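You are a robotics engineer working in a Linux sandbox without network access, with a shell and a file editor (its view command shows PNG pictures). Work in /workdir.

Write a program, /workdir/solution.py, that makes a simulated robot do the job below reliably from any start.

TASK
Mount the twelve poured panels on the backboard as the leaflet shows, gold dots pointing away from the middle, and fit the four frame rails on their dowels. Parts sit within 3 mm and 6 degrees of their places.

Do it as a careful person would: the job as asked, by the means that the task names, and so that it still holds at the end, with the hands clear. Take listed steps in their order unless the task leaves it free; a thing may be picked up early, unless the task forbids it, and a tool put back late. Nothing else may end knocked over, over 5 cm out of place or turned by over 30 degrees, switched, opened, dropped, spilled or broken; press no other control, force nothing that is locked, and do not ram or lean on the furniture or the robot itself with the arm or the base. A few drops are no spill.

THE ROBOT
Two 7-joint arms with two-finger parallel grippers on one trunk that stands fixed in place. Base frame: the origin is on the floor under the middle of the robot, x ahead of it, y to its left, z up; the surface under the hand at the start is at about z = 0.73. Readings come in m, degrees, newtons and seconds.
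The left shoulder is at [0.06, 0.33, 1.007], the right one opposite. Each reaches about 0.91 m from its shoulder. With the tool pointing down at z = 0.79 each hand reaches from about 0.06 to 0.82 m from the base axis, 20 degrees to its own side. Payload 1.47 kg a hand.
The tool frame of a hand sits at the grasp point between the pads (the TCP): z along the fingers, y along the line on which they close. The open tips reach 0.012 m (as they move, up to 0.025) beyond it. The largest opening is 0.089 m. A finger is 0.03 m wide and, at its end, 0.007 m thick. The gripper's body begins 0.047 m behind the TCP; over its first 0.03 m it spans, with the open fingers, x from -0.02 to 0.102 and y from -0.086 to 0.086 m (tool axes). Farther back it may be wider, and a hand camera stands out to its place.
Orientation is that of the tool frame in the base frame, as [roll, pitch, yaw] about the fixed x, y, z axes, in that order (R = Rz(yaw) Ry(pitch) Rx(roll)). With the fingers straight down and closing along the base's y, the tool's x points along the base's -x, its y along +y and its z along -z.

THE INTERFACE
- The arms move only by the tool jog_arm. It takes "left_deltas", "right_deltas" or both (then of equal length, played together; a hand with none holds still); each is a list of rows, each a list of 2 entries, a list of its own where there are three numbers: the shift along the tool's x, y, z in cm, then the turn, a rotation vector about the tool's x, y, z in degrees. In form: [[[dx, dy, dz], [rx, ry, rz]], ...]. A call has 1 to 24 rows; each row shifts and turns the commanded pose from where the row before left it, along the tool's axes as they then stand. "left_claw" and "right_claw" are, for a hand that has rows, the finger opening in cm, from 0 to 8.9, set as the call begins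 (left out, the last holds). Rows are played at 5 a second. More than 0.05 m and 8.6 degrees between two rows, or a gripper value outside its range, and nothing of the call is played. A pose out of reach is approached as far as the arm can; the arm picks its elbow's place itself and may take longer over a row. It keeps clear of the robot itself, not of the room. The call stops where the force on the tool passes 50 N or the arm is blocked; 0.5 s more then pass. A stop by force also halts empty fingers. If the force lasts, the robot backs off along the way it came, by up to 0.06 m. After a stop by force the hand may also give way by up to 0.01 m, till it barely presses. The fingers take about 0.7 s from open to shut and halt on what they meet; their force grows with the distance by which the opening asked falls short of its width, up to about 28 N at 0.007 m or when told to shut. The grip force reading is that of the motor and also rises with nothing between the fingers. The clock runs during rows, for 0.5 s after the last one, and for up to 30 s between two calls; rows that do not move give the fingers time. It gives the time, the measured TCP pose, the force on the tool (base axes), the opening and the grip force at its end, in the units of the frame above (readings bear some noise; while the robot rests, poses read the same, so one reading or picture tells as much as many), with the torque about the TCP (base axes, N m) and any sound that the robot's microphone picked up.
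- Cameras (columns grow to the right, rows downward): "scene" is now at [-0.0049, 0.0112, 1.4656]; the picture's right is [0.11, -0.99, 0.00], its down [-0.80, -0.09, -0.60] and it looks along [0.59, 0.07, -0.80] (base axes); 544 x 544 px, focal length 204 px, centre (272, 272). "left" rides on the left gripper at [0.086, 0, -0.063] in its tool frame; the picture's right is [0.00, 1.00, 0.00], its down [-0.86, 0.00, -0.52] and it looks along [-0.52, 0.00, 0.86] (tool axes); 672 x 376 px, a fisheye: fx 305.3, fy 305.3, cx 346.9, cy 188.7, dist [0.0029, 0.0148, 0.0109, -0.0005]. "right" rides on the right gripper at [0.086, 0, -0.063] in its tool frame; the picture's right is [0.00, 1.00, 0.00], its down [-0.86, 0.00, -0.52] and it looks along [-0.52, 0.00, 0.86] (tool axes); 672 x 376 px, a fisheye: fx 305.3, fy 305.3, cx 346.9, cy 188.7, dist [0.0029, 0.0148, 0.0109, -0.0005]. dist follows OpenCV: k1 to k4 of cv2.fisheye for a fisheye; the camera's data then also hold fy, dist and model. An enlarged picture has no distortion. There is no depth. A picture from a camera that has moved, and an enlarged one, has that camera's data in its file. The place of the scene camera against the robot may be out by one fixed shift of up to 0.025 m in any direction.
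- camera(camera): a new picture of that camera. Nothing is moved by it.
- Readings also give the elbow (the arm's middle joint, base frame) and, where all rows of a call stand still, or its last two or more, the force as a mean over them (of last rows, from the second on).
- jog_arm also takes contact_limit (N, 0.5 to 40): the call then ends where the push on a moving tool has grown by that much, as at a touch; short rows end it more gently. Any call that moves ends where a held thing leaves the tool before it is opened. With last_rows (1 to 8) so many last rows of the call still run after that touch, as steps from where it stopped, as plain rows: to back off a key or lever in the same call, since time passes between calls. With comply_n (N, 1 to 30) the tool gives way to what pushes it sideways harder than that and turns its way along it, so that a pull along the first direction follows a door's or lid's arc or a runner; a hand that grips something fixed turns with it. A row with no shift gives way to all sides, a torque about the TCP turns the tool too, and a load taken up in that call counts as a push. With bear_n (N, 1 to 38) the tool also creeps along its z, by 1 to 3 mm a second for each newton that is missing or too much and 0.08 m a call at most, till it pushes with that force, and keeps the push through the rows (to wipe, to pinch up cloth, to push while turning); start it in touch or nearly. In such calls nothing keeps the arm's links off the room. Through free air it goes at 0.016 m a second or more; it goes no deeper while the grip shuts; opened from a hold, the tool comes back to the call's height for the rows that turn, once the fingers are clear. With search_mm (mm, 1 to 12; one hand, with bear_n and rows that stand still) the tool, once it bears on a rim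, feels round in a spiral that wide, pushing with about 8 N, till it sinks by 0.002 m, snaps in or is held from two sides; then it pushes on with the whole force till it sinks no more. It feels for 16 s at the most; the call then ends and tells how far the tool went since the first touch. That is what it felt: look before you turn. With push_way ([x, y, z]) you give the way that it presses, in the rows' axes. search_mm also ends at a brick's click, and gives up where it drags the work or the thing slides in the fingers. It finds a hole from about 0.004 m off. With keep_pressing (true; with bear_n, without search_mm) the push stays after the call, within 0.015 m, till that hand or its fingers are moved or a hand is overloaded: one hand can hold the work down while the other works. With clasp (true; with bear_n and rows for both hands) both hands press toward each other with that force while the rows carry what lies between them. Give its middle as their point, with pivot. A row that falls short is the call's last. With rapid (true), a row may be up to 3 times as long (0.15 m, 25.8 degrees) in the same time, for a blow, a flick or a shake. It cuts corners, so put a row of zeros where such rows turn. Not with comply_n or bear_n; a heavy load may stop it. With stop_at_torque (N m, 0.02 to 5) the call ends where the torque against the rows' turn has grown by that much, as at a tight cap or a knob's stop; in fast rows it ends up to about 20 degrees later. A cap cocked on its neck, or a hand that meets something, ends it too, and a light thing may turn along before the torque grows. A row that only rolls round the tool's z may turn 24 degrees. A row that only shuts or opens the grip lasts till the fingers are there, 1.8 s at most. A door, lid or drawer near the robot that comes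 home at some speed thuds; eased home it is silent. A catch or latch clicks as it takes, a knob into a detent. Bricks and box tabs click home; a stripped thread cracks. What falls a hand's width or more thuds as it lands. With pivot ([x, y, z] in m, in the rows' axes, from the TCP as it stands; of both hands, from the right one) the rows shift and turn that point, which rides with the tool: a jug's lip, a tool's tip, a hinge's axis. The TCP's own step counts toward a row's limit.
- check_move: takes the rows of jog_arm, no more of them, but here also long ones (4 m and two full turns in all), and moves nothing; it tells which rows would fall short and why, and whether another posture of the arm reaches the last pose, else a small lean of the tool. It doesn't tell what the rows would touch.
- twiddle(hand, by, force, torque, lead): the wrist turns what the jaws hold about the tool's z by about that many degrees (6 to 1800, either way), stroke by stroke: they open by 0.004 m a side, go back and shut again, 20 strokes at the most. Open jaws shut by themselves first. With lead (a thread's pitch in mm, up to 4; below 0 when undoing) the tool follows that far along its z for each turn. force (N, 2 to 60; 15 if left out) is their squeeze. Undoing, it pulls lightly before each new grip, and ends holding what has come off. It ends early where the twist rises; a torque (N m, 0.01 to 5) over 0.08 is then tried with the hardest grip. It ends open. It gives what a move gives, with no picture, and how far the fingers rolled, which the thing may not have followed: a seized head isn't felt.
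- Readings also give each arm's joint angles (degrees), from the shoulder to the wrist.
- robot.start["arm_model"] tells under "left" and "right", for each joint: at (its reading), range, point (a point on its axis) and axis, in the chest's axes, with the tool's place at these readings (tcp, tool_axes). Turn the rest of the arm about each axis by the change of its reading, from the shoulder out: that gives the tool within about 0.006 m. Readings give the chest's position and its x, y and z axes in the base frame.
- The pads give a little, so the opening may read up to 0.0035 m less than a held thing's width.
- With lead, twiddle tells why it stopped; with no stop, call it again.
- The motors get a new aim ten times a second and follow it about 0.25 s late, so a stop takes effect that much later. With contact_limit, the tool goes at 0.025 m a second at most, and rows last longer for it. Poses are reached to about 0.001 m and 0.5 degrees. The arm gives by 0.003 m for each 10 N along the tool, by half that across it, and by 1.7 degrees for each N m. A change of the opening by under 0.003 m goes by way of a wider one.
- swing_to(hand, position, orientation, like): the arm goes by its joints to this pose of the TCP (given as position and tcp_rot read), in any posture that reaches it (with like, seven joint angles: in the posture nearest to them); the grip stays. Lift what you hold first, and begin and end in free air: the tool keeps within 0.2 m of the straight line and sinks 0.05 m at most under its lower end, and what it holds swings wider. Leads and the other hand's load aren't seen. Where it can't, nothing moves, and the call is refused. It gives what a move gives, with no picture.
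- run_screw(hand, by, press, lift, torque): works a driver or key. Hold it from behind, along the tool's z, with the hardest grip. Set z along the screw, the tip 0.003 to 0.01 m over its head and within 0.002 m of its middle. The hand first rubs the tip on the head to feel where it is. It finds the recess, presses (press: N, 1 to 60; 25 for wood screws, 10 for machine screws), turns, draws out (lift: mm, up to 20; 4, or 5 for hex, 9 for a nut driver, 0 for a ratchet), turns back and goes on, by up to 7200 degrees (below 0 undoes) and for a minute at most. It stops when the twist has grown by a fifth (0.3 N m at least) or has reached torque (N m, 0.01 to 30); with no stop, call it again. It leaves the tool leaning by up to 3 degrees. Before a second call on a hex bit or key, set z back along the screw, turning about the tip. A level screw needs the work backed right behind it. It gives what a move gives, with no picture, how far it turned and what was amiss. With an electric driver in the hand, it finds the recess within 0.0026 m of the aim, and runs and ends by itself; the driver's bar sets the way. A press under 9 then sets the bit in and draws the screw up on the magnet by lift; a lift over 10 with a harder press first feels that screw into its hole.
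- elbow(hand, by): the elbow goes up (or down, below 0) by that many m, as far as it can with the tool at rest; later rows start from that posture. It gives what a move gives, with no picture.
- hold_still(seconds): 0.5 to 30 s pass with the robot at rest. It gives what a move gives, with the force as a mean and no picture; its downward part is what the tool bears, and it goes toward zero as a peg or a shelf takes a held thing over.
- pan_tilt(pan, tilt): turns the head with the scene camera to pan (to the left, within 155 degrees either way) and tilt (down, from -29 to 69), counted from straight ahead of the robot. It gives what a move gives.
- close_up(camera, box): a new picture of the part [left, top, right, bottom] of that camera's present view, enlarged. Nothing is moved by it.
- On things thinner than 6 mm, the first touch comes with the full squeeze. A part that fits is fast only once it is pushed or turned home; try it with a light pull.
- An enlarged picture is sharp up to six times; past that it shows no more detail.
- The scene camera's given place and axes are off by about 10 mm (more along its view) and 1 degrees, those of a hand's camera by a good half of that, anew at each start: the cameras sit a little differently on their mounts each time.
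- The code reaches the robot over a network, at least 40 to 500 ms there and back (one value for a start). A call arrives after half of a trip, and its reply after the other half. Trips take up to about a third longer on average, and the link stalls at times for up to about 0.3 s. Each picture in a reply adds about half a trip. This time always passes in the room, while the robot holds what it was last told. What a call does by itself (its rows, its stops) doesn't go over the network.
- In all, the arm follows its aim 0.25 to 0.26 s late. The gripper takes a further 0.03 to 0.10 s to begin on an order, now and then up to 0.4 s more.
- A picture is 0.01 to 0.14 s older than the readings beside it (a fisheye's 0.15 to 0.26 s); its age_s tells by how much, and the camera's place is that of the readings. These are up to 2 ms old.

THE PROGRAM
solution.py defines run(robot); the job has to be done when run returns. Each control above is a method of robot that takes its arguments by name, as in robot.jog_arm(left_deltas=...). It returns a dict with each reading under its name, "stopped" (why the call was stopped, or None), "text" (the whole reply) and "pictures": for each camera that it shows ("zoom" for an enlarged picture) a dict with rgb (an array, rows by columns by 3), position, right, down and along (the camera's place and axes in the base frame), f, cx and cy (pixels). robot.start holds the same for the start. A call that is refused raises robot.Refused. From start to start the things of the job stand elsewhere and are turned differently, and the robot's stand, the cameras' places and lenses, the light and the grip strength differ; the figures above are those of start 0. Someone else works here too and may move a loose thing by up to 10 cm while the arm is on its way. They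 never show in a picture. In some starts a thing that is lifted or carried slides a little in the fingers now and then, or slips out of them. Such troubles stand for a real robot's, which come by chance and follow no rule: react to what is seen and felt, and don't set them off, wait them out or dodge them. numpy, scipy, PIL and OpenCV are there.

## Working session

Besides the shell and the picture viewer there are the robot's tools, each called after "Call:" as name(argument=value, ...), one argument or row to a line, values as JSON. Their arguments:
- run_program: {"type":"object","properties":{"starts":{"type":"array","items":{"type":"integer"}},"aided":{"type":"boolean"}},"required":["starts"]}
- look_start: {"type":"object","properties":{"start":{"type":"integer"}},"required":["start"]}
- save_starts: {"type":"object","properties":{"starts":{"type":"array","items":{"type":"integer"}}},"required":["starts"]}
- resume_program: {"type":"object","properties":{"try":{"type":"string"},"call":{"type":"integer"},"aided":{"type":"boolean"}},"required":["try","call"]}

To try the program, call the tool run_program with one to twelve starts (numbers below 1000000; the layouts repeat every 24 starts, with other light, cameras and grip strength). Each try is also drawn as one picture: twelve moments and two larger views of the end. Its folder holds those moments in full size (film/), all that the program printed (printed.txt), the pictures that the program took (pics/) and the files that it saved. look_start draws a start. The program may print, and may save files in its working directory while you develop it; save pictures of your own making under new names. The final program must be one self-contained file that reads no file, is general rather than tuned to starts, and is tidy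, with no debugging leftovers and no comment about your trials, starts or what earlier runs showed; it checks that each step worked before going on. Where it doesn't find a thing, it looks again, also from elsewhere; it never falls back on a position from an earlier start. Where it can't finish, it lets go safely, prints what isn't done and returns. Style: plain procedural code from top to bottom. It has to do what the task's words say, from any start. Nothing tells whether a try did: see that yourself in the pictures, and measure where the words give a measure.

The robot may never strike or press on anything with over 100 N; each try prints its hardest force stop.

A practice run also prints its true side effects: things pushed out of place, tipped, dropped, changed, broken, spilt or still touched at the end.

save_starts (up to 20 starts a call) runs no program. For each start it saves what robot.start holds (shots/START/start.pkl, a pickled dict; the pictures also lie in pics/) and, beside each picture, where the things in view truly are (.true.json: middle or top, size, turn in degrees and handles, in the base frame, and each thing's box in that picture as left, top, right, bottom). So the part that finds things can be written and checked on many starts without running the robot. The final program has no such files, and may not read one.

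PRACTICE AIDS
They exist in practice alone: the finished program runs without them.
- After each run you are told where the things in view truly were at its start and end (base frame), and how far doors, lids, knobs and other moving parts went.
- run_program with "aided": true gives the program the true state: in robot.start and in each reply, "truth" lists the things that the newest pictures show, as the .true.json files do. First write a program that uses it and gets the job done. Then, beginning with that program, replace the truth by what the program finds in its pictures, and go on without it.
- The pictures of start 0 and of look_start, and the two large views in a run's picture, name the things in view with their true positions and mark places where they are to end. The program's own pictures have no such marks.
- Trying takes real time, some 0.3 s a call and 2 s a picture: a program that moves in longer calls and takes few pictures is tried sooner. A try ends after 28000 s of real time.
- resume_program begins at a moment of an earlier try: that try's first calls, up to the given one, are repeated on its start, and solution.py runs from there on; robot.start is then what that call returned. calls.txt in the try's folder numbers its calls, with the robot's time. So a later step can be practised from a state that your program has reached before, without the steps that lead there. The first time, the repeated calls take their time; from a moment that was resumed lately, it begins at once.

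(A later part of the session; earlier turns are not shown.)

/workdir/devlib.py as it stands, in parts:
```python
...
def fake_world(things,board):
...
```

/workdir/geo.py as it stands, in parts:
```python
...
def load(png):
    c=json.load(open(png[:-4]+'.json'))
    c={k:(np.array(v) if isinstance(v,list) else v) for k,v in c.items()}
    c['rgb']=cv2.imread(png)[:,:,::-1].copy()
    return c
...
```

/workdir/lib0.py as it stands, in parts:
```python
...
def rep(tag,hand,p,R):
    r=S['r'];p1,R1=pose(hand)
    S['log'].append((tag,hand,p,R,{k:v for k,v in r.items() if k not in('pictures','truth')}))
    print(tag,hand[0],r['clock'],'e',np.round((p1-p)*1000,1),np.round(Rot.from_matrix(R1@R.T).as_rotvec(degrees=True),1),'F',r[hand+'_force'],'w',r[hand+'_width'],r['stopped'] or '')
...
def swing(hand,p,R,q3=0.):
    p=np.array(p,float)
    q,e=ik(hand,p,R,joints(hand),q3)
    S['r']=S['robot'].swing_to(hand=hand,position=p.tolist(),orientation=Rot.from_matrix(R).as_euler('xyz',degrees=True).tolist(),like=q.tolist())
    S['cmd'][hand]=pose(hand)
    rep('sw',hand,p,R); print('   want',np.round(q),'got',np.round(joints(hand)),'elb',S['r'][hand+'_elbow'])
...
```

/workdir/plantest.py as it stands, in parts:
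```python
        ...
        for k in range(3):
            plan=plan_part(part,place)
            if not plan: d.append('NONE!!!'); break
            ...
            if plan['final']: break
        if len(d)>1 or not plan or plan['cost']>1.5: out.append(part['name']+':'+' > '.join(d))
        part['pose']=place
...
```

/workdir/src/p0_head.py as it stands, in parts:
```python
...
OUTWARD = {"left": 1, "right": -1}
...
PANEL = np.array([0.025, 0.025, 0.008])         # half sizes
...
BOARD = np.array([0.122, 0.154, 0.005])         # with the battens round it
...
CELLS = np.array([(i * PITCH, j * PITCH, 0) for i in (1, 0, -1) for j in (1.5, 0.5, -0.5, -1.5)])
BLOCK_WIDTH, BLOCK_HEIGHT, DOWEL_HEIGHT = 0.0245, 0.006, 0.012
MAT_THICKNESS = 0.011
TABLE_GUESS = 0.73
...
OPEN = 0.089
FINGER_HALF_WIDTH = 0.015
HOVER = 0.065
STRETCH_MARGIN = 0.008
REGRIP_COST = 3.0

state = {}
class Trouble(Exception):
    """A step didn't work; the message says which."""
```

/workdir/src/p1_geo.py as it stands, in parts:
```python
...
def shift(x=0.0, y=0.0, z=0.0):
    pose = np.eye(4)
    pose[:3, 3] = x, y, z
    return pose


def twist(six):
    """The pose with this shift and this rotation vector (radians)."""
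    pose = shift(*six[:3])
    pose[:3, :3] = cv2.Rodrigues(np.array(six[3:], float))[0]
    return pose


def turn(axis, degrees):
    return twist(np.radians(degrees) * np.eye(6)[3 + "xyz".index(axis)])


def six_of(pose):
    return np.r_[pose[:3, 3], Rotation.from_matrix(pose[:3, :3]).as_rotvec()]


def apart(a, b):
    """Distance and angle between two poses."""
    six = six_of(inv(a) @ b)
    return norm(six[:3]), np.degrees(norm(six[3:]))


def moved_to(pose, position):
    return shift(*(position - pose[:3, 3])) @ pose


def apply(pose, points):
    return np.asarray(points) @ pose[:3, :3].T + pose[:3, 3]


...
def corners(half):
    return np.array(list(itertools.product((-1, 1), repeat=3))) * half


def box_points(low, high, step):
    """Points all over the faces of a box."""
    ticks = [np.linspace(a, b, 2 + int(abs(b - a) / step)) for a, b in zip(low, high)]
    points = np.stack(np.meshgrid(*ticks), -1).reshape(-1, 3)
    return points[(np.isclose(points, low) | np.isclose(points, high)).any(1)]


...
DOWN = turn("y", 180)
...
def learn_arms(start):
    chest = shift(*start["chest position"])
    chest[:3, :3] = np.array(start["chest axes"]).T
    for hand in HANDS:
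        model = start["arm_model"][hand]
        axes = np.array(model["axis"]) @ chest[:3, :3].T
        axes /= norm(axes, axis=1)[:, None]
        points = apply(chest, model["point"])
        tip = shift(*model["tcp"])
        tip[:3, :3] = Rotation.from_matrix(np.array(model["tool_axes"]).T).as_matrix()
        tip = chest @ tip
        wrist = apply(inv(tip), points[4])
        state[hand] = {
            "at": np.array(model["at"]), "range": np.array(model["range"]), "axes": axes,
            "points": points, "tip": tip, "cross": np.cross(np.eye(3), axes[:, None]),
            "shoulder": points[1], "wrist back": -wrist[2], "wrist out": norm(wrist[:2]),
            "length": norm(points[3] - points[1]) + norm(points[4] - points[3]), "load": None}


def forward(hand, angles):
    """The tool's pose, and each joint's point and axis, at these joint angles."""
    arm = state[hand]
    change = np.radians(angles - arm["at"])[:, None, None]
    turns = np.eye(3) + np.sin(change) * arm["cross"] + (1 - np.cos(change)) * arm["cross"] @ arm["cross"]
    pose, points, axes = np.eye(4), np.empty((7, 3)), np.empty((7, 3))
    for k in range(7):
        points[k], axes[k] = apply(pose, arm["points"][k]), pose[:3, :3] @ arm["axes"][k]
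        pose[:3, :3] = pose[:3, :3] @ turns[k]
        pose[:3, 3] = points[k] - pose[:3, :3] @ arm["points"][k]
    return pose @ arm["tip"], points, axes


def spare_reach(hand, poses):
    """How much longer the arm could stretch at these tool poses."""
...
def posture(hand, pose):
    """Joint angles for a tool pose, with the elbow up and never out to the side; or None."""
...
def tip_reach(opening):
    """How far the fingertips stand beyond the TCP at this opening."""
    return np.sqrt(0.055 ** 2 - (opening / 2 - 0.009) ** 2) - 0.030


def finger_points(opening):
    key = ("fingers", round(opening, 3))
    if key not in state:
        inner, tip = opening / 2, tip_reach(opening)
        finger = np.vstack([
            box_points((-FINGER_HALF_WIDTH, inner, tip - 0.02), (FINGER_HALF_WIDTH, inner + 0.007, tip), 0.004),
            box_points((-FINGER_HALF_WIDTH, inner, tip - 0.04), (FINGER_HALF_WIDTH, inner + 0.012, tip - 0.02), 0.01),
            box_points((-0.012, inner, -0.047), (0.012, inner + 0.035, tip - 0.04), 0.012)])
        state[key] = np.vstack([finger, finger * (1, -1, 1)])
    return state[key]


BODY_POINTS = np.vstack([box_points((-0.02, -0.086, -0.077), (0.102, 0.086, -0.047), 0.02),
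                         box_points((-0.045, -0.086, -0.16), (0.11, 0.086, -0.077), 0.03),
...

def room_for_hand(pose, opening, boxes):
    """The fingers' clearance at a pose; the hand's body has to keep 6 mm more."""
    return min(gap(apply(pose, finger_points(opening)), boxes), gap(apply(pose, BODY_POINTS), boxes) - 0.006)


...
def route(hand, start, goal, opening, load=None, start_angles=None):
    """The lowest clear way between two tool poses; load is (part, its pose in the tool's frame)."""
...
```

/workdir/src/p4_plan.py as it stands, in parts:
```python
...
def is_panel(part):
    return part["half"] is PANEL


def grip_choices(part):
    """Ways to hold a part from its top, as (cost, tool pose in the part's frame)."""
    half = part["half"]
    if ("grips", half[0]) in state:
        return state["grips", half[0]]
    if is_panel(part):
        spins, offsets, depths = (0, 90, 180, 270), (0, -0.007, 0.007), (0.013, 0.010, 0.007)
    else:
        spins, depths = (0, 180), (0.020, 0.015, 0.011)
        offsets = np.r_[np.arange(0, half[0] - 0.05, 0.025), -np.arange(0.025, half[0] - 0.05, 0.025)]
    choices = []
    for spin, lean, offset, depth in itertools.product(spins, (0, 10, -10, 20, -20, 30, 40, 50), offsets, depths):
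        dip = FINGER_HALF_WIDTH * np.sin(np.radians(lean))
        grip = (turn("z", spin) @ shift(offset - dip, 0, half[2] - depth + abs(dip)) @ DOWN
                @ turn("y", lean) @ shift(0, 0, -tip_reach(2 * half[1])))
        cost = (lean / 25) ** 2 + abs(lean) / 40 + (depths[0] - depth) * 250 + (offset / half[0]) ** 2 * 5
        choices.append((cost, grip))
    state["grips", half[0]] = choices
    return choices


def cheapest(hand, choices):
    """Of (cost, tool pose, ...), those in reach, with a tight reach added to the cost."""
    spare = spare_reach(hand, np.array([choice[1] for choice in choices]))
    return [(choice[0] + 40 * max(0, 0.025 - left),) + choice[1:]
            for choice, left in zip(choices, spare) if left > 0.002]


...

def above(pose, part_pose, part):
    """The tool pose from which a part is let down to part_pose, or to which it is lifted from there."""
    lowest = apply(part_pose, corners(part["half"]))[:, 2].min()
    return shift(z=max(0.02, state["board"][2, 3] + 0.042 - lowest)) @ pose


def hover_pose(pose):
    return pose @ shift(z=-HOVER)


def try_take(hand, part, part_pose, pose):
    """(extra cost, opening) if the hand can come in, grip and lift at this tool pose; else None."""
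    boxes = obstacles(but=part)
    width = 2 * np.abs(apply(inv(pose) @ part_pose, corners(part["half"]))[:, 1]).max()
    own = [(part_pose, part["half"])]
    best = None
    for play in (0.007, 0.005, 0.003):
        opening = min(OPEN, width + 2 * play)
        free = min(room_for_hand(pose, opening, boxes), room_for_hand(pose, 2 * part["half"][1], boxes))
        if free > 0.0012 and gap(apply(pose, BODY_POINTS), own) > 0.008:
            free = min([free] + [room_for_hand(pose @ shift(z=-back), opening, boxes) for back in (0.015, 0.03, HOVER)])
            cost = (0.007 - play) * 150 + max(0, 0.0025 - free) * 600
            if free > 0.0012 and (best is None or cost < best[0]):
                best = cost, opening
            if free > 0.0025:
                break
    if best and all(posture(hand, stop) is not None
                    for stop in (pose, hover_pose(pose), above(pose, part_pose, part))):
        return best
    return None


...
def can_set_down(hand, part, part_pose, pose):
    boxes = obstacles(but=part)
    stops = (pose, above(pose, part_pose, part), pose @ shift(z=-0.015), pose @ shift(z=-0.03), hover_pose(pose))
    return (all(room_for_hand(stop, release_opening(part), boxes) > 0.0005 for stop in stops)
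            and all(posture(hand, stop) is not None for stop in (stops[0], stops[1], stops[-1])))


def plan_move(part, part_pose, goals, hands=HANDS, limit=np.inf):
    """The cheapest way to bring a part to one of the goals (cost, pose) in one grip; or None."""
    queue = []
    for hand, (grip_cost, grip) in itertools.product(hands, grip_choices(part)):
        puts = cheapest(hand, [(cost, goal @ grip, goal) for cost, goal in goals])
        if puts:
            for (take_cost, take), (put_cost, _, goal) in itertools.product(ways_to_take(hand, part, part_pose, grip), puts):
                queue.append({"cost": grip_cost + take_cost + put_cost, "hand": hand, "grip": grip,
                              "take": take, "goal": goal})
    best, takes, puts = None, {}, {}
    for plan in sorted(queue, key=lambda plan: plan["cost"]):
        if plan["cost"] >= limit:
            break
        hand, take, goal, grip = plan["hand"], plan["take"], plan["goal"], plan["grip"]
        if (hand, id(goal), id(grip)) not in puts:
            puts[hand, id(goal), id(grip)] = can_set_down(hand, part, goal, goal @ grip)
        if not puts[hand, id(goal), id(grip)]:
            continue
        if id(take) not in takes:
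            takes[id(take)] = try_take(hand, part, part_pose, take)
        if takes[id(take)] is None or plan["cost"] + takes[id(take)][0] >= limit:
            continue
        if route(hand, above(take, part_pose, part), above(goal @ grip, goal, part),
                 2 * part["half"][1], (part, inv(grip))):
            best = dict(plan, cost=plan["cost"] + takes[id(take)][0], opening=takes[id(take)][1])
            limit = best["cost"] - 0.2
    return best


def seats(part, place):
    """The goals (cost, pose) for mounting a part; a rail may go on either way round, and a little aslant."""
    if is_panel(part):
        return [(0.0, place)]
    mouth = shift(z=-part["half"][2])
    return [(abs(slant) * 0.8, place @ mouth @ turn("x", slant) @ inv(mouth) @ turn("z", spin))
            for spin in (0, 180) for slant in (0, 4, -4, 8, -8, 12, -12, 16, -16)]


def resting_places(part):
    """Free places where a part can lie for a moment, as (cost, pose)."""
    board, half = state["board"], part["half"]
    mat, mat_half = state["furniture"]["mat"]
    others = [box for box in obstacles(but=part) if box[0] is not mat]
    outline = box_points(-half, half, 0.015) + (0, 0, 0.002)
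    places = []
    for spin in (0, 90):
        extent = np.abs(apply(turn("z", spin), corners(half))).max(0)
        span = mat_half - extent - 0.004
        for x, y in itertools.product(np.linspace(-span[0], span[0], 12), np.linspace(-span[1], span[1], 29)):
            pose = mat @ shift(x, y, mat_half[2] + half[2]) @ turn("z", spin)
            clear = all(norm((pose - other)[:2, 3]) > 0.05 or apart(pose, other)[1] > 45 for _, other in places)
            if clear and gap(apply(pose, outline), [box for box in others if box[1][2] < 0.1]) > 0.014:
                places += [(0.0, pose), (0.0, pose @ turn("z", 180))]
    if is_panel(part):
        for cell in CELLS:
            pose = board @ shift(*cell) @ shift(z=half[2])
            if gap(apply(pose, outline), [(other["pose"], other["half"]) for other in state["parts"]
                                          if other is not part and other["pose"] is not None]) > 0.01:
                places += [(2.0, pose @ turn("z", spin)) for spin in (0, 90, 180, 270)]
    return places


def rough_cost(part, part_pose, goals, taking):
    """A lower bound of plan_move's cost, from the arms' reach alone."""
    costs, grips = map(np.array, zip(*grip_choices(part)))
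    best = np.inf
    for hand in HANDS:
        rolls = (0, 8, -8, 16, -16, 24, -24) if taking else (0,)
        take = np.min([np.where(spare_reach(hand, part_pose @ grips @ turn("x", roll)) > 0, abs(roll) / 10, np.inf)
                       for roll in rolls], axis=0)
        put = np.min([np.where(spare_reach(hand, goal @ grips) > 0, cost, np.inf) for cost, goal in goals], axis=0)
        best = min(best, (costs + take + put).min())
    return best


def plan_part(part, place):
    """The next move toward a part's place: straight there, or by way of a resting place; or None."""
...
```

```bash
cd /workdir; python3 - <<'E'
s=open('src/p4_plan.py').read()
a=s.index('def cheapest('); b=s.index('def above(')
s=s[:a]+'''def reach_cost(hand, poses):
    spare = spare_reach(hand, poses)
    return np.where(spare > 0.001, 40 * np.maximum(0, 0.025 - spare), np.inf)


def move_costs(part, part_pose, goals):
    """The tool poses for taking a part, by grip and roll, and the cost by hand, grip, roll and goal.

    A roll is a slant between the pads and the part's sides, which the closing fingers square up.
    """
    costs, grips, rolled = grip_choices(part)
    takes = part_pose @ rolled
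    puts = np.array([goal for _, goal in goals]) @ grips[:, None]
    fixed = (costs[:, None, None] + ((ROLLS / 10) ** 2 + np.abs(ROLLS) / 10)[:, None]
             + np.array([cost for cost, _ in goals]))
    return takes, np.array([fixed + reach_cost(hand, takes)[:, :, None] + reach_cost(hand, puts)[:, None]
                            for hand in HANDS])


'''+s[b:]
a=s.index('def grip_choices('); b=s.index('def reach_cost(')
s=s[:a]+'''def grip_choices(part):
    """Ways to hold a part from its top: their costs, the tool poses in the part's frame, and these rolled."""
    half = part["half"]
    if ("grips", half[0]) in state:
        return state["grips", half[0]]
    if is_panel(part):
        spins, offsets, depths = (0, 90, 180, 270), (0, -0.007, 0.007), (0.013, 0.010, 0.007)
    else:
        spins, depths = (0, 180), (0.020, 0.015, 0.011)
        offsets = np.r_[np.arange(0, half[0] - 0.04, 0.025), -np.arange(0.025, half[0] - 0.04, 0.025)]
    costs, grips, rolled = [], [], []
    for spin, lean, offset, depth in itertools.product(spins, (0, 10, -10, 20, -20, 30, 40, 50), offsets, depths):
        dip = FINGER_HALF_WIDTH * np.sin(np.radians(lean))
        grip = (shift(offset - dip, 0, half[2] - depth + abs(dip)) @ DOWN @ turn("y", lean)
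                @ shift(z=-tip_reach(2 * half[1])))
        costs.append((lean / 25) ** 2 + abs(lean) / 40 + (depths[0] - depth) * 250 + 5 * (offset / half[0]) ** 2)
        grips.append(turn("z", spin) @ grip)
        rolled.append([turn("z", spin) @ turn("x", roll) @ grip for roll in ROLLS])
    state["grips", half[0]] = np.array(costs), np.array(grips), np.array(rolled)
    return state["grips", half[0]]


'''+s[b:]
a=s.index('def plan_move('); b=s.index('def seats(')
s=s[:a]+'''def plan_move(part, part_pose, goals, limit=np.inf, takes_tried=None):
    """The cheapest way to bring a part to one of the goals (cost, pose) in one grip; or None."""
    takes, costs = move_costs(part, part_pose, goals)
    grips = grip_choices(part)[1]
    takes_tried = {} if takes_tried is None else takes_tried
    best, puts_tried, routes_tried = None, {}, set()
    for index in np.argsort(costs, axis=None):
        h, g, r, k = np.unravel_index(index, costs.shape)
        hand, take, goal, cost = HANDS[h], takes[g, r], goals[k][1], costs[h, g, r, k]
        if cost >= limit or len(routes_tried) > 10:
            break
        if puts_tried.get((h, g, k)) is False:
            continue
        if (h, g, r) not in takes_tried:
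            takes_tried[h, g, r] = try_take(hand, part, part_pose, take)
        if takes_tried[h, g, r] is None or cost + takes_tried[h, g, r][0] >= limit:
            continue
        if (h, g, k) not in puts_tried:
            puts_tried[h, g, k] = can_set_down(hand, part, goal, goal @ grips[g])
        kind = h, k, tuple(np.round(grips[g][:3, 0], 1))
        if not puts_tried[h, g, k] or kind in routes_tried:
            continue
        if route(hand, above(take, part_pose, part), above(goal @ grips[g], goal, part),
                 2 * part["half"][1], (part, inv(grips[g]))):
            best = {"cost": cost + takes_tried[h, g, r][0], "hand": hand, "grip": grips[g], "take": take,
                    "goal": goal, "opening": takes_tried[h, g, r][1]}
            limit = best["cost"] - 0.2
        else:
            routes_tried.add(kind)
    return best


'''+s[b:]
a=s.index('def rough_cost(')
s=s[:a]+'''def plan_part(part, goals):
    """The next move toward the goals: straight there, or by way of a resting place; or None."""
    takes_tried = {}
    best = plan_move(part, part["pose"], goals, takes_tried=takes_tried)
    limit = best["cost"] - REGRIP_COST if best else np.inf
    best = best and dict(best, final=True)
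    if limit <= move_costs(part, part["pose"], [(0, part["pose"])])[1].min():
        return best
    rests = [(move_costs(part, part["pose"], [(cost, rest)])[1].min() + move_costs(part, rest, goals)[1].min()
              + 3 * apart(rest, goals[0][1])[0], cost, rest) for cost, rest in resting_places(part)]
    for tried, (bound, cost, rest) in enumerate(sorted(rests, key=lambda entry: entry[0])):
        if bound >= limit or tried > (10 if best else 40):
            break
        first = plan_move(part, part["pose"], [(cost, rest)], limit, takes_tried)
        second = first and plan_move(part, rest, goals, limit - first["cost"])
        if second:
            best, limit = dict(first, final=False), first["cost"] + second["cost"] - 0.5
    return best


'''
s=s.replace("boxes = obstacles(but=part)","boxes = obstacles(hand, but=part)").replace("obstacles(but=part)","obstacles(None, but=part)")
open('src/p4_plan.py','w').write(s)
s=open('src/p0_head.py').read()
s=s.replace("STRETCH_MARGIN = 0.008\n","STRETCH_MARGIN = 0.006\nROLLS = np.array([0, 8, -8, 16, -16, 24, -24])\n")
open('src/p0_head.py','w').write(s)
s=open('src/p1_geo.py').read()
a=s.index('BODY_POINTS = '); b=s.index('def room_for_hand')
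s=s[:a]+'''BODY_POINTS = np.vstack([box_points((-0.02, -0.05, -0.077), (0.02, 0.05, -0.047), 0.02),
                         box_points((0.04, -0.03, -0.12), (0.104, 0.03, -0.047), 0.02),
                         box_points((-0.042, -0.056, -0.16), (0.042, 0.056, -0.07), 0.03),
                         box_points((-0.055, -0.055, -0.3), (0.055, 0.055, -0.16), 0.04)])


def parked(hand):
    """Where a hand waits, ahead of its shoulder."""
    return shift(*state[hand]["shoulder"] + (0.25, 0, -0.03)) @ turn("z", 90 * OUTWARD[hand]) @ DOWN


def obstacles(hand, but=None):
    """All that is known to be in a hand's way, as boxes; the other hand counts as parked."""
    parts = [(part["pose"], part["half"]) for part in state["parts"]
             if part is not but and part["pose"] is not None]
    others = [(shift(*parked(other)[:3, 3] + (-0.1, 0, 0.16)), np.array([0.18, 0.12, 0.2]))
              for other in HANDS if hand not in (other, None)]
    return list(state["furniture"].values()) + parts + others


'''+s[b:]
s=s.replace("boxes = obstacles(but=part)","boxes = obstacles(hand, but=part)").replace("(0.012, inner + 0.035, tip - 0.04)","(0.012, inner + 0.042, tip - 0.045)")
open('src/p1_geo.py','w').write(s)
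s=open('plantest.py').read().replace("plan_part(part,place)","plan_part(part,seats(part,place))").replace("plan['cost']>1.5","plan['cost']>2.5")
open('plantest.py','w').write(s)
E
cat > src/p2_move.py <<'E'
# ---------------------------------------------------------------- moving

def call(name, **arguments):
    state["reply"] = getattr(state["robot"], name)(**arguments)
    return state["reply"]


def reading(hand, name):
    return np.array(state["reply"][f"{hand}_{name}"], float)


def tool(hand):
    pose = shift(*reading(hand, "position"))
    pose[:3, :3] = Rotation.from_euler("xyz", reading(hand, "tcp_rot"), degrees=True).as_matrix()
    return pose


def jog(hand, goal, step=0.02, opening=None, **options):
    """Moves the tool straight to a pose; returns why the move was stopped, or None."""
    start = tool(hand)
    distance, angle = apart(start, goal)
    count = int(max(distance / step, angle / 5)) + 1
    spin = six_of(inv(start) @ goal)[3:] / count
    rows = []
    for k in range(count):
        axes = (start @ twist(np.r_[0, 0, 0, k * spin]))[:3, :3]
        rows.append([(100 * (goal - start)[:3, 3] @ axes / count).tolist(), np.degrees(spin).tolist()])
    if "contact_limit" not in options:
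        rows.append([[0, 0, 0], [0, 0, 0]])
    if opening is not None:
        options[f"{hand}_claw"] = 100 * min(opening, OPEN)
    for first in range(0, len(rows), 24):
        stopped = call("jog_arm", **{f"{hand}_deltas": rows[first:first + 24]}, **options)["stopped"]
        if stopped:
            return stopped
    return None


def settle(hand, goal, within=0.0006):
    """Jogs to a pose and takes out what the arm falls short by."""
    for _ in range(4):
        distance, angle = apart(tool(hand), goal)
        if distance < within and angle < 0.35:
            break
        stopped = jog(hand, goal)
        if stopped:
            raise Trouble(f"the {hand} hand was stopped: {stopped}")


def set_fingers(hand, opening):
    """Opens or shuts the fingers with the tool at rest; returns the opening that they come to."""
    call("jog_arm", **{f"{hand}_deltas": [[[0, 0, 0], [0, 0, 0]]] * 6, f"{hand}_claw": 100 * min(opening, OPEN)})
    return float(reading(hand, "width"))


def swing(hand, pose, angles):
    try:
        stopped = call("swing_to", hand=hand, position=pose[:3, 3].tolist(), like=angles.tolist(),
                       orientation=Rotation.from_matrix(pose[:3, :3]).as_euler("xyz", degrees=True).tolist())["stopped"]
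    except state["robot"].Refused:
        stopped = jog(hand, pose)
    if stopped:
        raise Trouble(f"the {hand} hand was stopped: {stopped}")


def follow(hand, legs):
    """Goes along a route in swings that are short enough to keep to it."""
    for steps in legs:
        while steps:
            angles, count = reading(hand, "joint angles"), 1
            while count < len(steps) and all(
                    apart(forward(hand, angles + (steps[count][1] - angles) * (k + 1) / (count + 1))[0],
                          steps[k][0]) < (0.008, 180) for k in range(count)):
                count += 1
            swing(hand, *steps[count - 1])
            steps = steps[count:]


def route_from_here(hand, goal):
    return route(hand, tool(hand), goal, float(reading(hand, "width")), state[hand]["load"],
                 posture(hand, tool(hand)) if near_posture(hand) else reading(hand, "joint angles"))


def near_posture(hand):
    angles = posture(hand, tool(hand))
    return angles is not None and np.abs(angles - reading(hand, "joint angles")).max() < 60


def travel(hand, goal):
    legs = route_from_here(hand, goal)
    if legs is None:
        raise Trouble(f"the {hand} hand finds no clear way")
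    follow(hand, legs)


def park(hand):
    if apart(tool(hand), parked(hand)) > (0.01, 180):
        travel(hand, parked(hand))


def work_with(hand):
    """Gets the other hand out of this one's way."""
    park(HANDS[1 - HANDS.index(hand)])


# ---------------------------------------------------------------- pictures

def camera_pose(picture):
    pose = shift(*picture["position"])
    pose[:3, :3] = Rotation.from_matrix(np.column_stack([picture[key] for key in ("right", "down", "along")])).as_matrix()
    return pose


def learn_cameras(start):
    state["lens"], state["mount"] = {}, {}
    for camera, picture in start["pictures"].items():
        state["lens"][camera] = picture
        state["mount"][camera] = np.eye(4) if camera == "scene" else inv(tool(camera)) @ camera_pose(picture)


def project(picture, points):
    """Pixel (column, row) of points in the base frame."""
    x, y, z = np.moveaxis(apply(inv(picture["pose"]), points), -1, 0)
    if picture.get("model") == "fisheye":
        radius = np.hypot(x, y) + 1e-12
        angle = np.arctan2(radius, z)
        scale = angle * np.polyval(np.r_[picture["dist"][::-1], 1], angle ** 2) / radius
    else:
        scale = 1 / np.maximum(z, 1e-6)
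    return np.stack([picture["cx"] - 0.5 + picture["f"] * scale * x,
                     picture["cy"] - 0.5 + picture["f"] * scale * y], -1)


def sample(image, pixels):
    """An image's values at pixels; NaN outside it."""
    pixels = np.clip(pixels, -1e4, 1e4).astype(np.float32)
    grid = pixels.reshape(-1, pixels.shape[-2], 2)
    values = cv2.remap(image, grid, None, cv2.INTER_LINEAR, borderValue=(np.nan,) * 4)
    return values.reshape(pixels.shape[:-1] + image.shape[2:])


def plane_points(pose, half_x, half_y, step):
    """A grid of points on a pose's x-y plane, laid out as seen from above with x up."""
    xs, ys = (step * np.arange(int(half / step), -int(half / step) - 1, -1) for half in (half_x, half_y))
    return apply(pose, np.stack(np.broadcast_arrays(xs[:, None], ys[None, :], 0.0), -1))


def colours_at(picture, points, blur=0.0):
    """The picture's colours at points, smoothed over about blur metres."""
    distance = norm(points.reshape(-1, 3)[::7].mean(0) - picture["pose"][:3, 3])
    level = int(round(2 * np.log2(max(0.5, blur * picture["f"] / distance))))
    if level not in picture["smooth"]:
        picture["smooth"][level] = cv2.GaussianBlur(picture["rgb"].astype(np.float32), (0, 0), 2 ** (level / 2))
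    return sample(picture["smooth"][level], project(picture, points))


def whole_view(camera, base):
    """A camera's full view when its mount's base stands at this pose."""
    return dict(state["lens"][camera], pose=base @ state["mount"][camera], smooth={})


def snap(camera, points):
    """An enlarged picture of the part of a camera's view that holds these points."""
    lens = state["lens"][camera]
    view = whole_view(camera, camera_pose(lens) if camera == "scene" else tool(camera))
    size = np.array(lens["rgb"].shape[1::-1])
    pixels = project(view, points)
    low = np.clip(pixels.min(0), 0, size - 40)
    high = np.clip(pixels.max(0), low + 40, size)
    picture = state["robot"].close_up(camera=camera, box=np.r_[low, high].round().astype(int).tolist())["pictures"]["zoom"]
    base = camera_pose(picture) if camera == "scene" else tool(camera)
    return dict(picture, camera=camera, base=base, pose=base @ state["mount"][camera], smooth={})


def in_plain_view(hand, poses, points):
    """For each tool pose, whether the hand's camera sees all the points clear of the fingers."""
    local = np.einsum("nji,nkj->nki", poses[:, :3, :3], points - poses[:, None, :3, 3])
    pixels = project(whole_view(hand, np.eye(4)), local)
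    return np.all((pixels > (110, 8)) & (pixels < (585, 236)), axis=(1, 2))


def go_to_see(hand, points, distance, preference=lambda poses: 0.0):
    """Brings a hand's camera to where it sees the points from about this distance; False if it can't."""
    middle, here = points.mean(0), tool(hand)
    spots = [middle + distance * far * (turn("z", azimuth) @ turn("y", slant))[:3, 2]
             for far in (1.0, 1.2) for slant in (0, 12, 24, 36, 48) for azimuth in range(0, 360, 30 if slant else 360)]
    ways = np.array([turn("z", yaw) @ DOWN @ turn("y", lean) for yaw in range(0, 360, 30) for lean in (-12, 0, 12, 24, 36)])
    poses = np.repeat(ways[None], len(spots), 0)
    poses[:, :, :3, 3] = np.array(spots)[:, None] - ways[:, :3, :3] @ state["mount"][hand][:3, 3]
    poses = np.concatenate([poses.reshape(-1, 4, 4), here[None]])
    sight = (poses @ state["mount"][hand])[:, :3, 3] - middle
    length = norm(sight, axis=1)
    cost = (np.arccos(sight[:, 2] / length) ** 2 + 2 * np.abs(np.log(length / distance)) + 1 + poses[:, 2, 2]
            + 0.3 * norm(poses[:, :3, 3] - here[:3, 3], axis=1) + 0.04 * norm(poses[:, :3, 0] - here[:3, 0], axis=1)
            + preference(poses))
    cost[-1] -= 0.1
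    usable = in_plain_view(hand, poses, points) & (spare_reach(hand, poses) > 0.015)
    for index in sorted(np.flatnonzero(usable), key=lambda index: cost[index])[:150]:
        pose = poses[index]
        if index == len(poses) - 1:
            return True
        if room_for_hand(pose, OPEN, obstacles(hand)) > 0.03 and posture(hand, pose) is not None:
            legs = route_from_here(hand, pose)
            if legs:
                work_with(hand)
                follow(hand, legs)
                return True
    return False


def look(hand, points, distance, preference=lambda poses: 0.0):
    """A picture of the points with a hand's camera, or None if it can't be brought to see them."""
    if not go_to_see(hand, points, distance, preference):
        return None
    set_fingers(hand, OPEN)
    return snap(hand, points)


def nearer_first(point):
    return sorted(HANDS, key=lambda hand: norm(point - state[hand]["shoulder"]))


E
cat > src/p3a_board.py <<'E'
# ---------------------------------------------------------------- the board and the cameras' errors

def match_board(picture, around, reach):
    """(score, pose) of the board's pattern of blocks within reach of a pose."""
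    step, best = 0.003, (-1.0, None)
    local = plane_points(np.eye(4), 0.105, 0.138, step)
    pattern = (np.abs(local[:, :, None] - CELLS).max(-1).min(-1) < BLOCK_WIDTH / 2).astype(np.float32)
    for yaw in range(-30, 31, 3):
        points = plane_points(around @ turn("z", yaw) @ shift(z=BLOCK_HEIGHT / 2), 0.105 + reach, 0.138 + reach, step)
        red = np.nan_to_num(colours_at(picture, points)[..., 0])
        _, score, _, (column, row) = cv2.minMaxLoc(cv2.matchTemplate(red, pattern, cv2.TM_CCOEFF_NORMED))
        if score > best[0]:
            middle = points[row + pattern.shape[0] // 2, column + pattern.shape[1] // 2]
            best = score, moved_to(around @ turn("z", yaw), middle - (0, 0, BLOCK_HEIGHT / 2))
    return best


def set_board(pose):
    """Takes the board's pose, and with it first guesses of what stands round it."""
    state["board"] = pose
    depth = 2 * BOARD[2] + MAT_THICKNESS
    state["furniture"] = {
        "board": (pose @ shift(z=-BOARD[2]), BOARD),
        "mat": (pose @ shift(-0.055, 0, MAT_THICKNESS / 2 - depth), np.array([0.17, 0.44, MAT_THICKNESS / 2])),
        "table": (pose @ shift(0.1, 0, -depth - 0.2), np.array([0.37, 0.6, 0.2])),
        "wall": (pose @ shift(y=-1.13), np.array([2.0, 0.5, 2.0])),
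        "leaflet": (pose @ shift(0.14, 0, -depth) @ turn("y", 20) @ shift(0.08, 0, 0.13), np.array([0.08, 0.24, 0.13]))}


def find_board(start):
    """The board's rough pose, from the first pictures or else from all round with the head."""
    around = shift(0.6, 0, TABLE_GUESS + MAT_THICKNESS + 2 * BOARD[2])
    views = [dict(picture, pose=camera_pose(picture), smooth={}) for picture in start["pictures"].values()]
    for pan in (None, 0, 25, -25):
        if pan is not None:
            call("pan_tilt", pan=pan, tilt=50)
            state["lens"]["scene"] = picture = state["robot"].camera(camera="scene")["pictures"]["scene"]
            views = [dict(picture, pose=camera_pose(picture), smooth={})]
        score, pose = max((match_board(view, around, 0.35) for view in views), key=lambda match: match[0])
        if score > 0.55:
            return set_board(pose)
    raise Trouble("the backboard isn't to be seen")


def find_blocks(picture):
    """The blocks that a picture shows whole: their middles in the board's frame, and their pixels."""
    step, height = 0.0005, 0.3 * BLOCK_HEIGHT
    score, board = match_board(picture, state["board"], 0.05)
    points = plane_points(board @ shift(z=height), 0.09, 0.122, step)
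    colours = np.nan_to_num(colours_at(picture, points))
    wood = colours[..., 0] - 0.5 * colours[..., 2]
    dark, light = np.percentile(wood, (40, 93))
    count, _, stats, middles = cv2.connectedComponentsWithStats((wood > dark + 0.35 * (light - dark)).astype(np.uint8))
    found = []
    for k in range(1, count if score > 0.5 else 1):
        width, length, area = stats[k, 2:] * (step, step, step ** 2)
        point = sample(points.astype(np.float32), middles[k][None])[0]
        offsets = norm(apply(board, CELLS) - point, axis=1)
        if offsets.min() < 0.012 and min(width, length) > 0.95 * BLOCK_WIDTH and 0.85 * width * length < area < 0.0009:
            found.append((CELLS[offsets.argmin()] + (0, 0, height), project(picture, point)))
    return found


def fit_cameras(sightings):
    """Fits the board's pose and the cameras' mounts to (picture, blocks); returns the misfit in pixels."""
    cameras = sorted({picture["camera"] for picture, _ in sightings})
    board, mounts = state["board"], dict(state["mount"])
    spread = np.concatenate([[0.1, 0.1, 0.03, 1e-6, 1e-6, 0.3]] + [
        [0.02] * 6 if camera == "scene" else [0.008] * 3 + [0.015] * 3 for camera in cameras])

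    def misfit(scaled):
        changes = [twist(six) for six in (scaled * spread).reshape(-1, 6)]
        errors = []
        for picture, blocks in sightings:
            camera = picture["camera"]
            view = dict(picture, pose=picture["base"] @ mounts[camera] @ changes[1 + cameras.index(camera)])
            points, pixels = map(np.array, zip(*blocks))
            errors.append((project(view, apply(board @ changes[0], points)) - pixels).ravel())
        return np.concatenate(errors + [0.3 * scaled])

    rough = least_squares(misfit, np.zeros(len(spread)))
    fit = least_squares(misfit, rough.x, loss="soft_l1", f_scale=0.4)
    changes = [twist(six) for six in (fit.x * spread).reshape(-1, 6)]
    set_board(board @ changes[0])
    for camera, change in zip(cameras, changes[1:]):
        state["mount"][camera] = mounts[camera] @ change
    return np.median(np.abs(fit.fun))


def calibrate():
    """Looks at the board from several sides with each hand, and with the head."""
    sightings = []
    for hand in HANDS:
        for spin, distance in ((-135, 0.26), (-70, 0.34), (0, 0.26), (70, 0.26), (135, 0.34)):
            ahead = np.arctan2(*(state["board"][:3, 3] - state[hand]["shoulder"])[1::-1]) + np.radians(spin)
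            wanted = np.array([np.cos(ahead), np.sin(ahead), 0])
            points = apply(state["board"], corners(np.array([0.085, 0.117, 0])))
            picture = look(hand, points, distance, lambda poses: 1.5 * (1 - poses[:, :3, 0] @ wanted))
            blocks = find_blocks(picture) if picture else []
            if len(blocks) >= 6:
                sightings.append((picture, blocks))
        if sum(picture["camera"] == hand for picture, _ in sightings) < 3:
            raise Trouble(f"the {hand} camera doesn't make out the backboard")
        fit_cameras(sightings)
        park(hand)
    picture = snap("scene", apply(state["board"], corners(np.array([0.15, 0.18, 0]))))
    blocks = find_blocks(picture)
    state["head is fitted"] = len(blocks) >= 8
    if fit_cameras(sightings + [(picture, blocks)] * state["head is fitted"]) > 1.0:
        raise Trouble("the pictures of the backboard don't agree")


def begin(robot):
    state.clear()
    state.update(robot=robot, reply=robot.start, parts=[])
    learn_arms(robot.start)
    learn_cameras(robot.start)
    find_board(robot.start)
    for hand in reversed(HANDS):
        park(hand)


E
export OMP_NUM_THREADS=1 OPENBLAS_NUM_THREADS=1; (timeout 280 python3 plantest.py 9 10 11 12 13 14 15 16 > v/a.txt 2>&1 & timeout 280 python3 plantest.py 17 18 19 20 21 22 23 6 8 > v/b.txt 2>&1; wait); cat v/a.txt v/b.txt
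```

```text
9 [0.64 0.05] 18s purple:r4.8 l30; yellow:NONE!!!; long:l4.3 l-20
10 [0.64 0.  ] 9s purple:r1.1 l20 REST > l0.0; brown:l3.7 l-20 r8; long:l5.4 l20
11 [0.64 0.1 ] 10s purple:r0.0 REST > l0.0; pink:r2.9 l30; white:r2.6 l30; brown:l3.1 l30; long:l3.5 l-10
12 [0.7 0.1] 11s purple:l2.9 l30; teal:r4.0 l40 REST > l1.2 l-10; green:l3.7 l-20 r8; pink:r5.6 l50 REST > l0.0; long:l11.7 l30 s8
13 [0.64 0.  ] 9s blue:l3.7 l-20 r8 REST > l0.4 l-10; long:l5.4 l-20
14 [0.64 0.1 ] 12s purple:r1.3 l-20 REST > l0.0; blue:l1.6 l20 REST > l0.0; red:l3.6 l-20 r8; long:l3.5 l-10
15 [0.55 0.05] 10s 
16 [0.55 0.1 ] 10s 
17 [0.64 0.1 ] 10s purple:r0.0 REST > l0.0; green:l0.4 l-10 REST > l0.7 l-10; pink:r2.5 l30; long:TIPPED
18 [0.5  0.05] 11s long:l2.7 l10
19 [0.5 0.1] 12s 
20 [0.6  0.05] 6s short:TIPPED
21 [0.6  0.15] 9s pink:r2.6 l30
22 [0.64 0.05] 9s pink:r2.2 l30 REST > l0.0; long:l4.3 l20; short:TIPPED
23 [0.64 0.  ] 11s purple:r3.1 l30; blue:l2.2 l30 REST > l0.4 l10; green:l3.1 l30; yellow:l2.5 l30 REST > r0.0; long:l5.4 l-20
6 [0.7 0. ] 43s purple:r1.1 l-20 REST > l0.5 l-10; teal:r3.7 l30; green:l4.3 l40; white:r7.8 l30 r16; long:l19.1 l40 s16; short:l6.9 l-20 r8
8 [0.7 0. ] 46s purple:l3.8 l30; blue:l4.4 l40; teal:r3.1 l10 r8; green:l2.0 REST > r0.5 l10; yellow:l3.4 l30 REST > r0.0; long:r19.1 l40 s16; short:r6.4 r16
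```

```bash
cd /workdir; python3 - <<'E'
import pickle
b=pickle.load(open('boards.pkl','rb')); b[9]=(0.595,0.05); pickle.dump(b,open('boards.pkl','wb')); print({k:tuple(round(x,3) for x in v) for k,v in b.items()})
E
cat > rec.py <<'E'
import pickle, time
REC={'pics':[],'tag':'cal'}
_snap=snap
def snap(camera,points):
    p=_snap(camera,points)
    REC['pics'].append(dict({k:v for k,v in p.items() if k not in('rgb','smooth')},png=cv2.imencode('.png',p['rgb'])[1],tag=REC['tag'],clock=state['reply']['clock'],
       width=state['reply'].get(camera+'_width')))
    return p
def dump():
    REC['state']={k:v for k,v in state.items() if k in('board','mount','parts','furniture')}
    pickle.dump(REC,open('rec.pkl','wb'))
def truth_list(r):
    t=r['truth']; return t['things'] if isinstance(t,dict) else t
E
cat > ds.py <<'E'
def run(robot):
    t0=time.time()
    try:
        REC['truth']=things=truth_list(robot.start)
        begin(robot); m0=dict(state['mount'])
        calibrate()
        print('board',np.round(six_of(state['board']),4),'t',state['reply']['clock'],round(time.time()-t0),len(REC['pics']))
        B=state['board']; F=state['furniture']; fake_world(things,B); state['furniture']=F
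        REC['tag']='leaflet'
        pts=apply(B@shift(0.15,-0.07,-0.021)@turn('y',30),corners(np.array([0.02,0.13,0.055]))+(0,0,0.055))
        for hand in HANDS:
            print('leaf',look(hand,pts,0.3,lambda poses: 4*(poses[:,0,3]-B[0,3]+0.03)) is not None,end=' ')
        REC['tag']='survey'
        for y,x in itertools.product((0.42,0.17,-0.17,-0.42),(-0.14,0.08)):
            pts=apply(B@shift(x,y,0),corners(np.array([0.13,0.17,0])))
            print('sv',look('left' if y>0 else 'right',pts,0.4) is not None,end=' ')
        print('t',state['reply']['clock'],round(time.time()-t0))
        state['furniture']['leaflet']=(B@shift(0.15,0,-0.021)@turn('y',25)@shift(0.05,0,0.12),np.array([0.05,0.2,0.12]))
        for part in sorted(state['parts'],key=lambda p:p['pose'][1,3]):
            REC['tag']=part['name']
            hand='left' if part['pose'][1,3]>B[1,3] else 'right'
            if is_panel(part):
                plan=plan_move(part,part['pose'],[(0,part['pose'])])
                if not plan: print('noplan',part['name']); continue
                hand=plan['hand']; work_with(hand)
                try: travel(hand,hover_pose(plan['take']))
                except Trouble as e: print(part['name'],e); continue
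                set_fingers(hand,plan['opening'])
                snap(hand,apply(part['pose'],corners(PANEL+0.02)))
            else:
                pts=apply(part['pose'],corners(part['half']+0.015))
                for side in (-1,1):
                    ax=np.cross([0,0,1],part['pose'][:3,0])*side
                    def pref(poses):
                        s=(poses@state['mount'][hand])[:,:3,3]-part['pose'][:3,3]
                        return 6*(s@ax/norm(s,axis=1)-0.5)**2
                    if look(hand,pts,0.22,pref) is None: print('norailview')
        print('t',state['reply']['clock'],round(time.time()-t0))
    finally: dump()
E
cat src/p0_head.py src/p1_geo.py src/p2_move.py src/p3a_board.py src/p4_plan.py devlib.py rec.py ds.py > solution.py
```

```text
{0: (0.495, 0.05), 1: (0.645, 0.1), 2: (0.495, 0.05), 3: (0.545, 0.05), 4: (0.595, 0.15), 5: (0.645, 0.0), 6: (0.695, 0.0), 7: (0.595, 0.15), 8: (0.695, 0.0), 9: (0.595, 0.05), 10: (0.645, 0.0), 11: (0.645, 0.1), 12: (0.695, 0.1), 13: (0.645, 0.0), 14: (0.645, 0.1), 15: (0.545, 0.05), 16: (0.545, 0.1), 17: (0.645, 0.1), 18: (0.495, 0.05), 19: (0.495, 0.1), 20: (0.595, 0.05), 21: (0.595, 0.15), 22: (0.645, 0.05), 23: (0.645, 0.0)}
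```

Call:
run_program(
  starts=[32],
  aided=true,
)

```text
start 32: the program crashed; ended at 0 s after 0 calls; force stops 0; side effects: none; picture: runs/007_start32/film.png
truly, at the start (base frame, m): purple poured panel middle [0.582, -0.306, 0.749], turned -76.0 degrees; blue poured panel middle [0.835, 0.266, 0.746], turned 18.0 degrees; teal poured panel middle [0.71, -0.451, 0.747], turned 123.0 degrees; green poured panel middle [0.702, 0.447, 0.747], turned 98.0 degrees; pink poured panel middle [0.577, -0.225, 0.749], turned -107.0 degrees; black poured panel middle [0.749, 0.321, 0.749], turned 113.0 degrees; white poured panel middle [0.76, -0.358, 0.749], turned -161.0 degrees; yellow poured panel middle [0.843, 0.353, 0.744], turned 88.0 degrees; red poured panel middle [0.665, 0.265, 0.749], turned -94.0 degrees; orange poured panel middle [0.762, -0.234, 0.749], turned -175.0 degrees; brown poured panel middle [0.598, 0.428, 0.749], turned 161.0 degrees; grey poured panel middle [0.482, -0.36, 0.749], turned -9.0 degrees; long frame rail middle [0.51, 0.165, 0.755], turned -90.0 degrees; long frame rail middle [0.51, -0.165, 0.755], turned -90.0 degrees; short frame rail middle [0.68, 0.2, 0.755], turned 0.0 degrees; short frame rail middle [0.819, -0.262, 0.755], turned -88.0 degrees
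truly, at the end (base frame, m): purple poured panel middle [0.582, -0.306, 0.749], turned -76.0 degrees; blue poured panel middle [0.835, 0.266, 0.746], turned 18.0 degrees; teal poured panel middle [0.71, -0.451, 0.747], turned 123.0 degrees; green poured panel middle [0.702, 0.447, 0.747], turned 98.0 degrees; pink poured panel middle [0.577, -0.225, 0.749], turned -107.0 degrees; black poured panel middle [0.749, 0.321, 0.749], turned 113.0 degrees; white poured panel middle [0.76, -0.358, 0.749], turned -161.0 degrees; yellow poured panel middle [0.843, 0.353, 0.744], turned 88.0 degrees; red poured panel middle [0.665, 0.265, 0.749], turned -94.0 degrees; orange poured panel middle [0.762, -0.234, 0.749], turned -175.0 degrees; brown poured panel middle [0.598, 0.428, 0.749], turned 161.0 degrees; grey poured panel middle [0.482, -0.36, 0.749], turned -9.0 degrees; long frame rail middle [0.51, 0.165, 0.755], turned -90.0 degrees; long frame rail middle [0.51, -0.165, 0.755], turned -90.0 degrees; short frame rail middle [0.68, 0.2, 0.755], turned 0.0 degrees; short frame rail middle [0.819, -0.262, 0.755], turned -88.0 degrees
Traceback (most recent call last):
  File "solution.py", line 848, in run
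    begin(robot); m0=dict(state['mount'])
    ~~~~~^^^^^^^
  File "solution.py", line 617, in begin
    park(hand)
    ~~~~^^^^^^
  File "solution.py", line 373, in park
    travel(hand, parked(hand))
    ~~~~~~^^^^^^^^^^^^^^^^^^^^
  File "solution.py", line 367, in travel
    raise Trouble(f"the {hand} hand finds no clear way")
<run_path>.Trouble: the right hand finds no clear way
```

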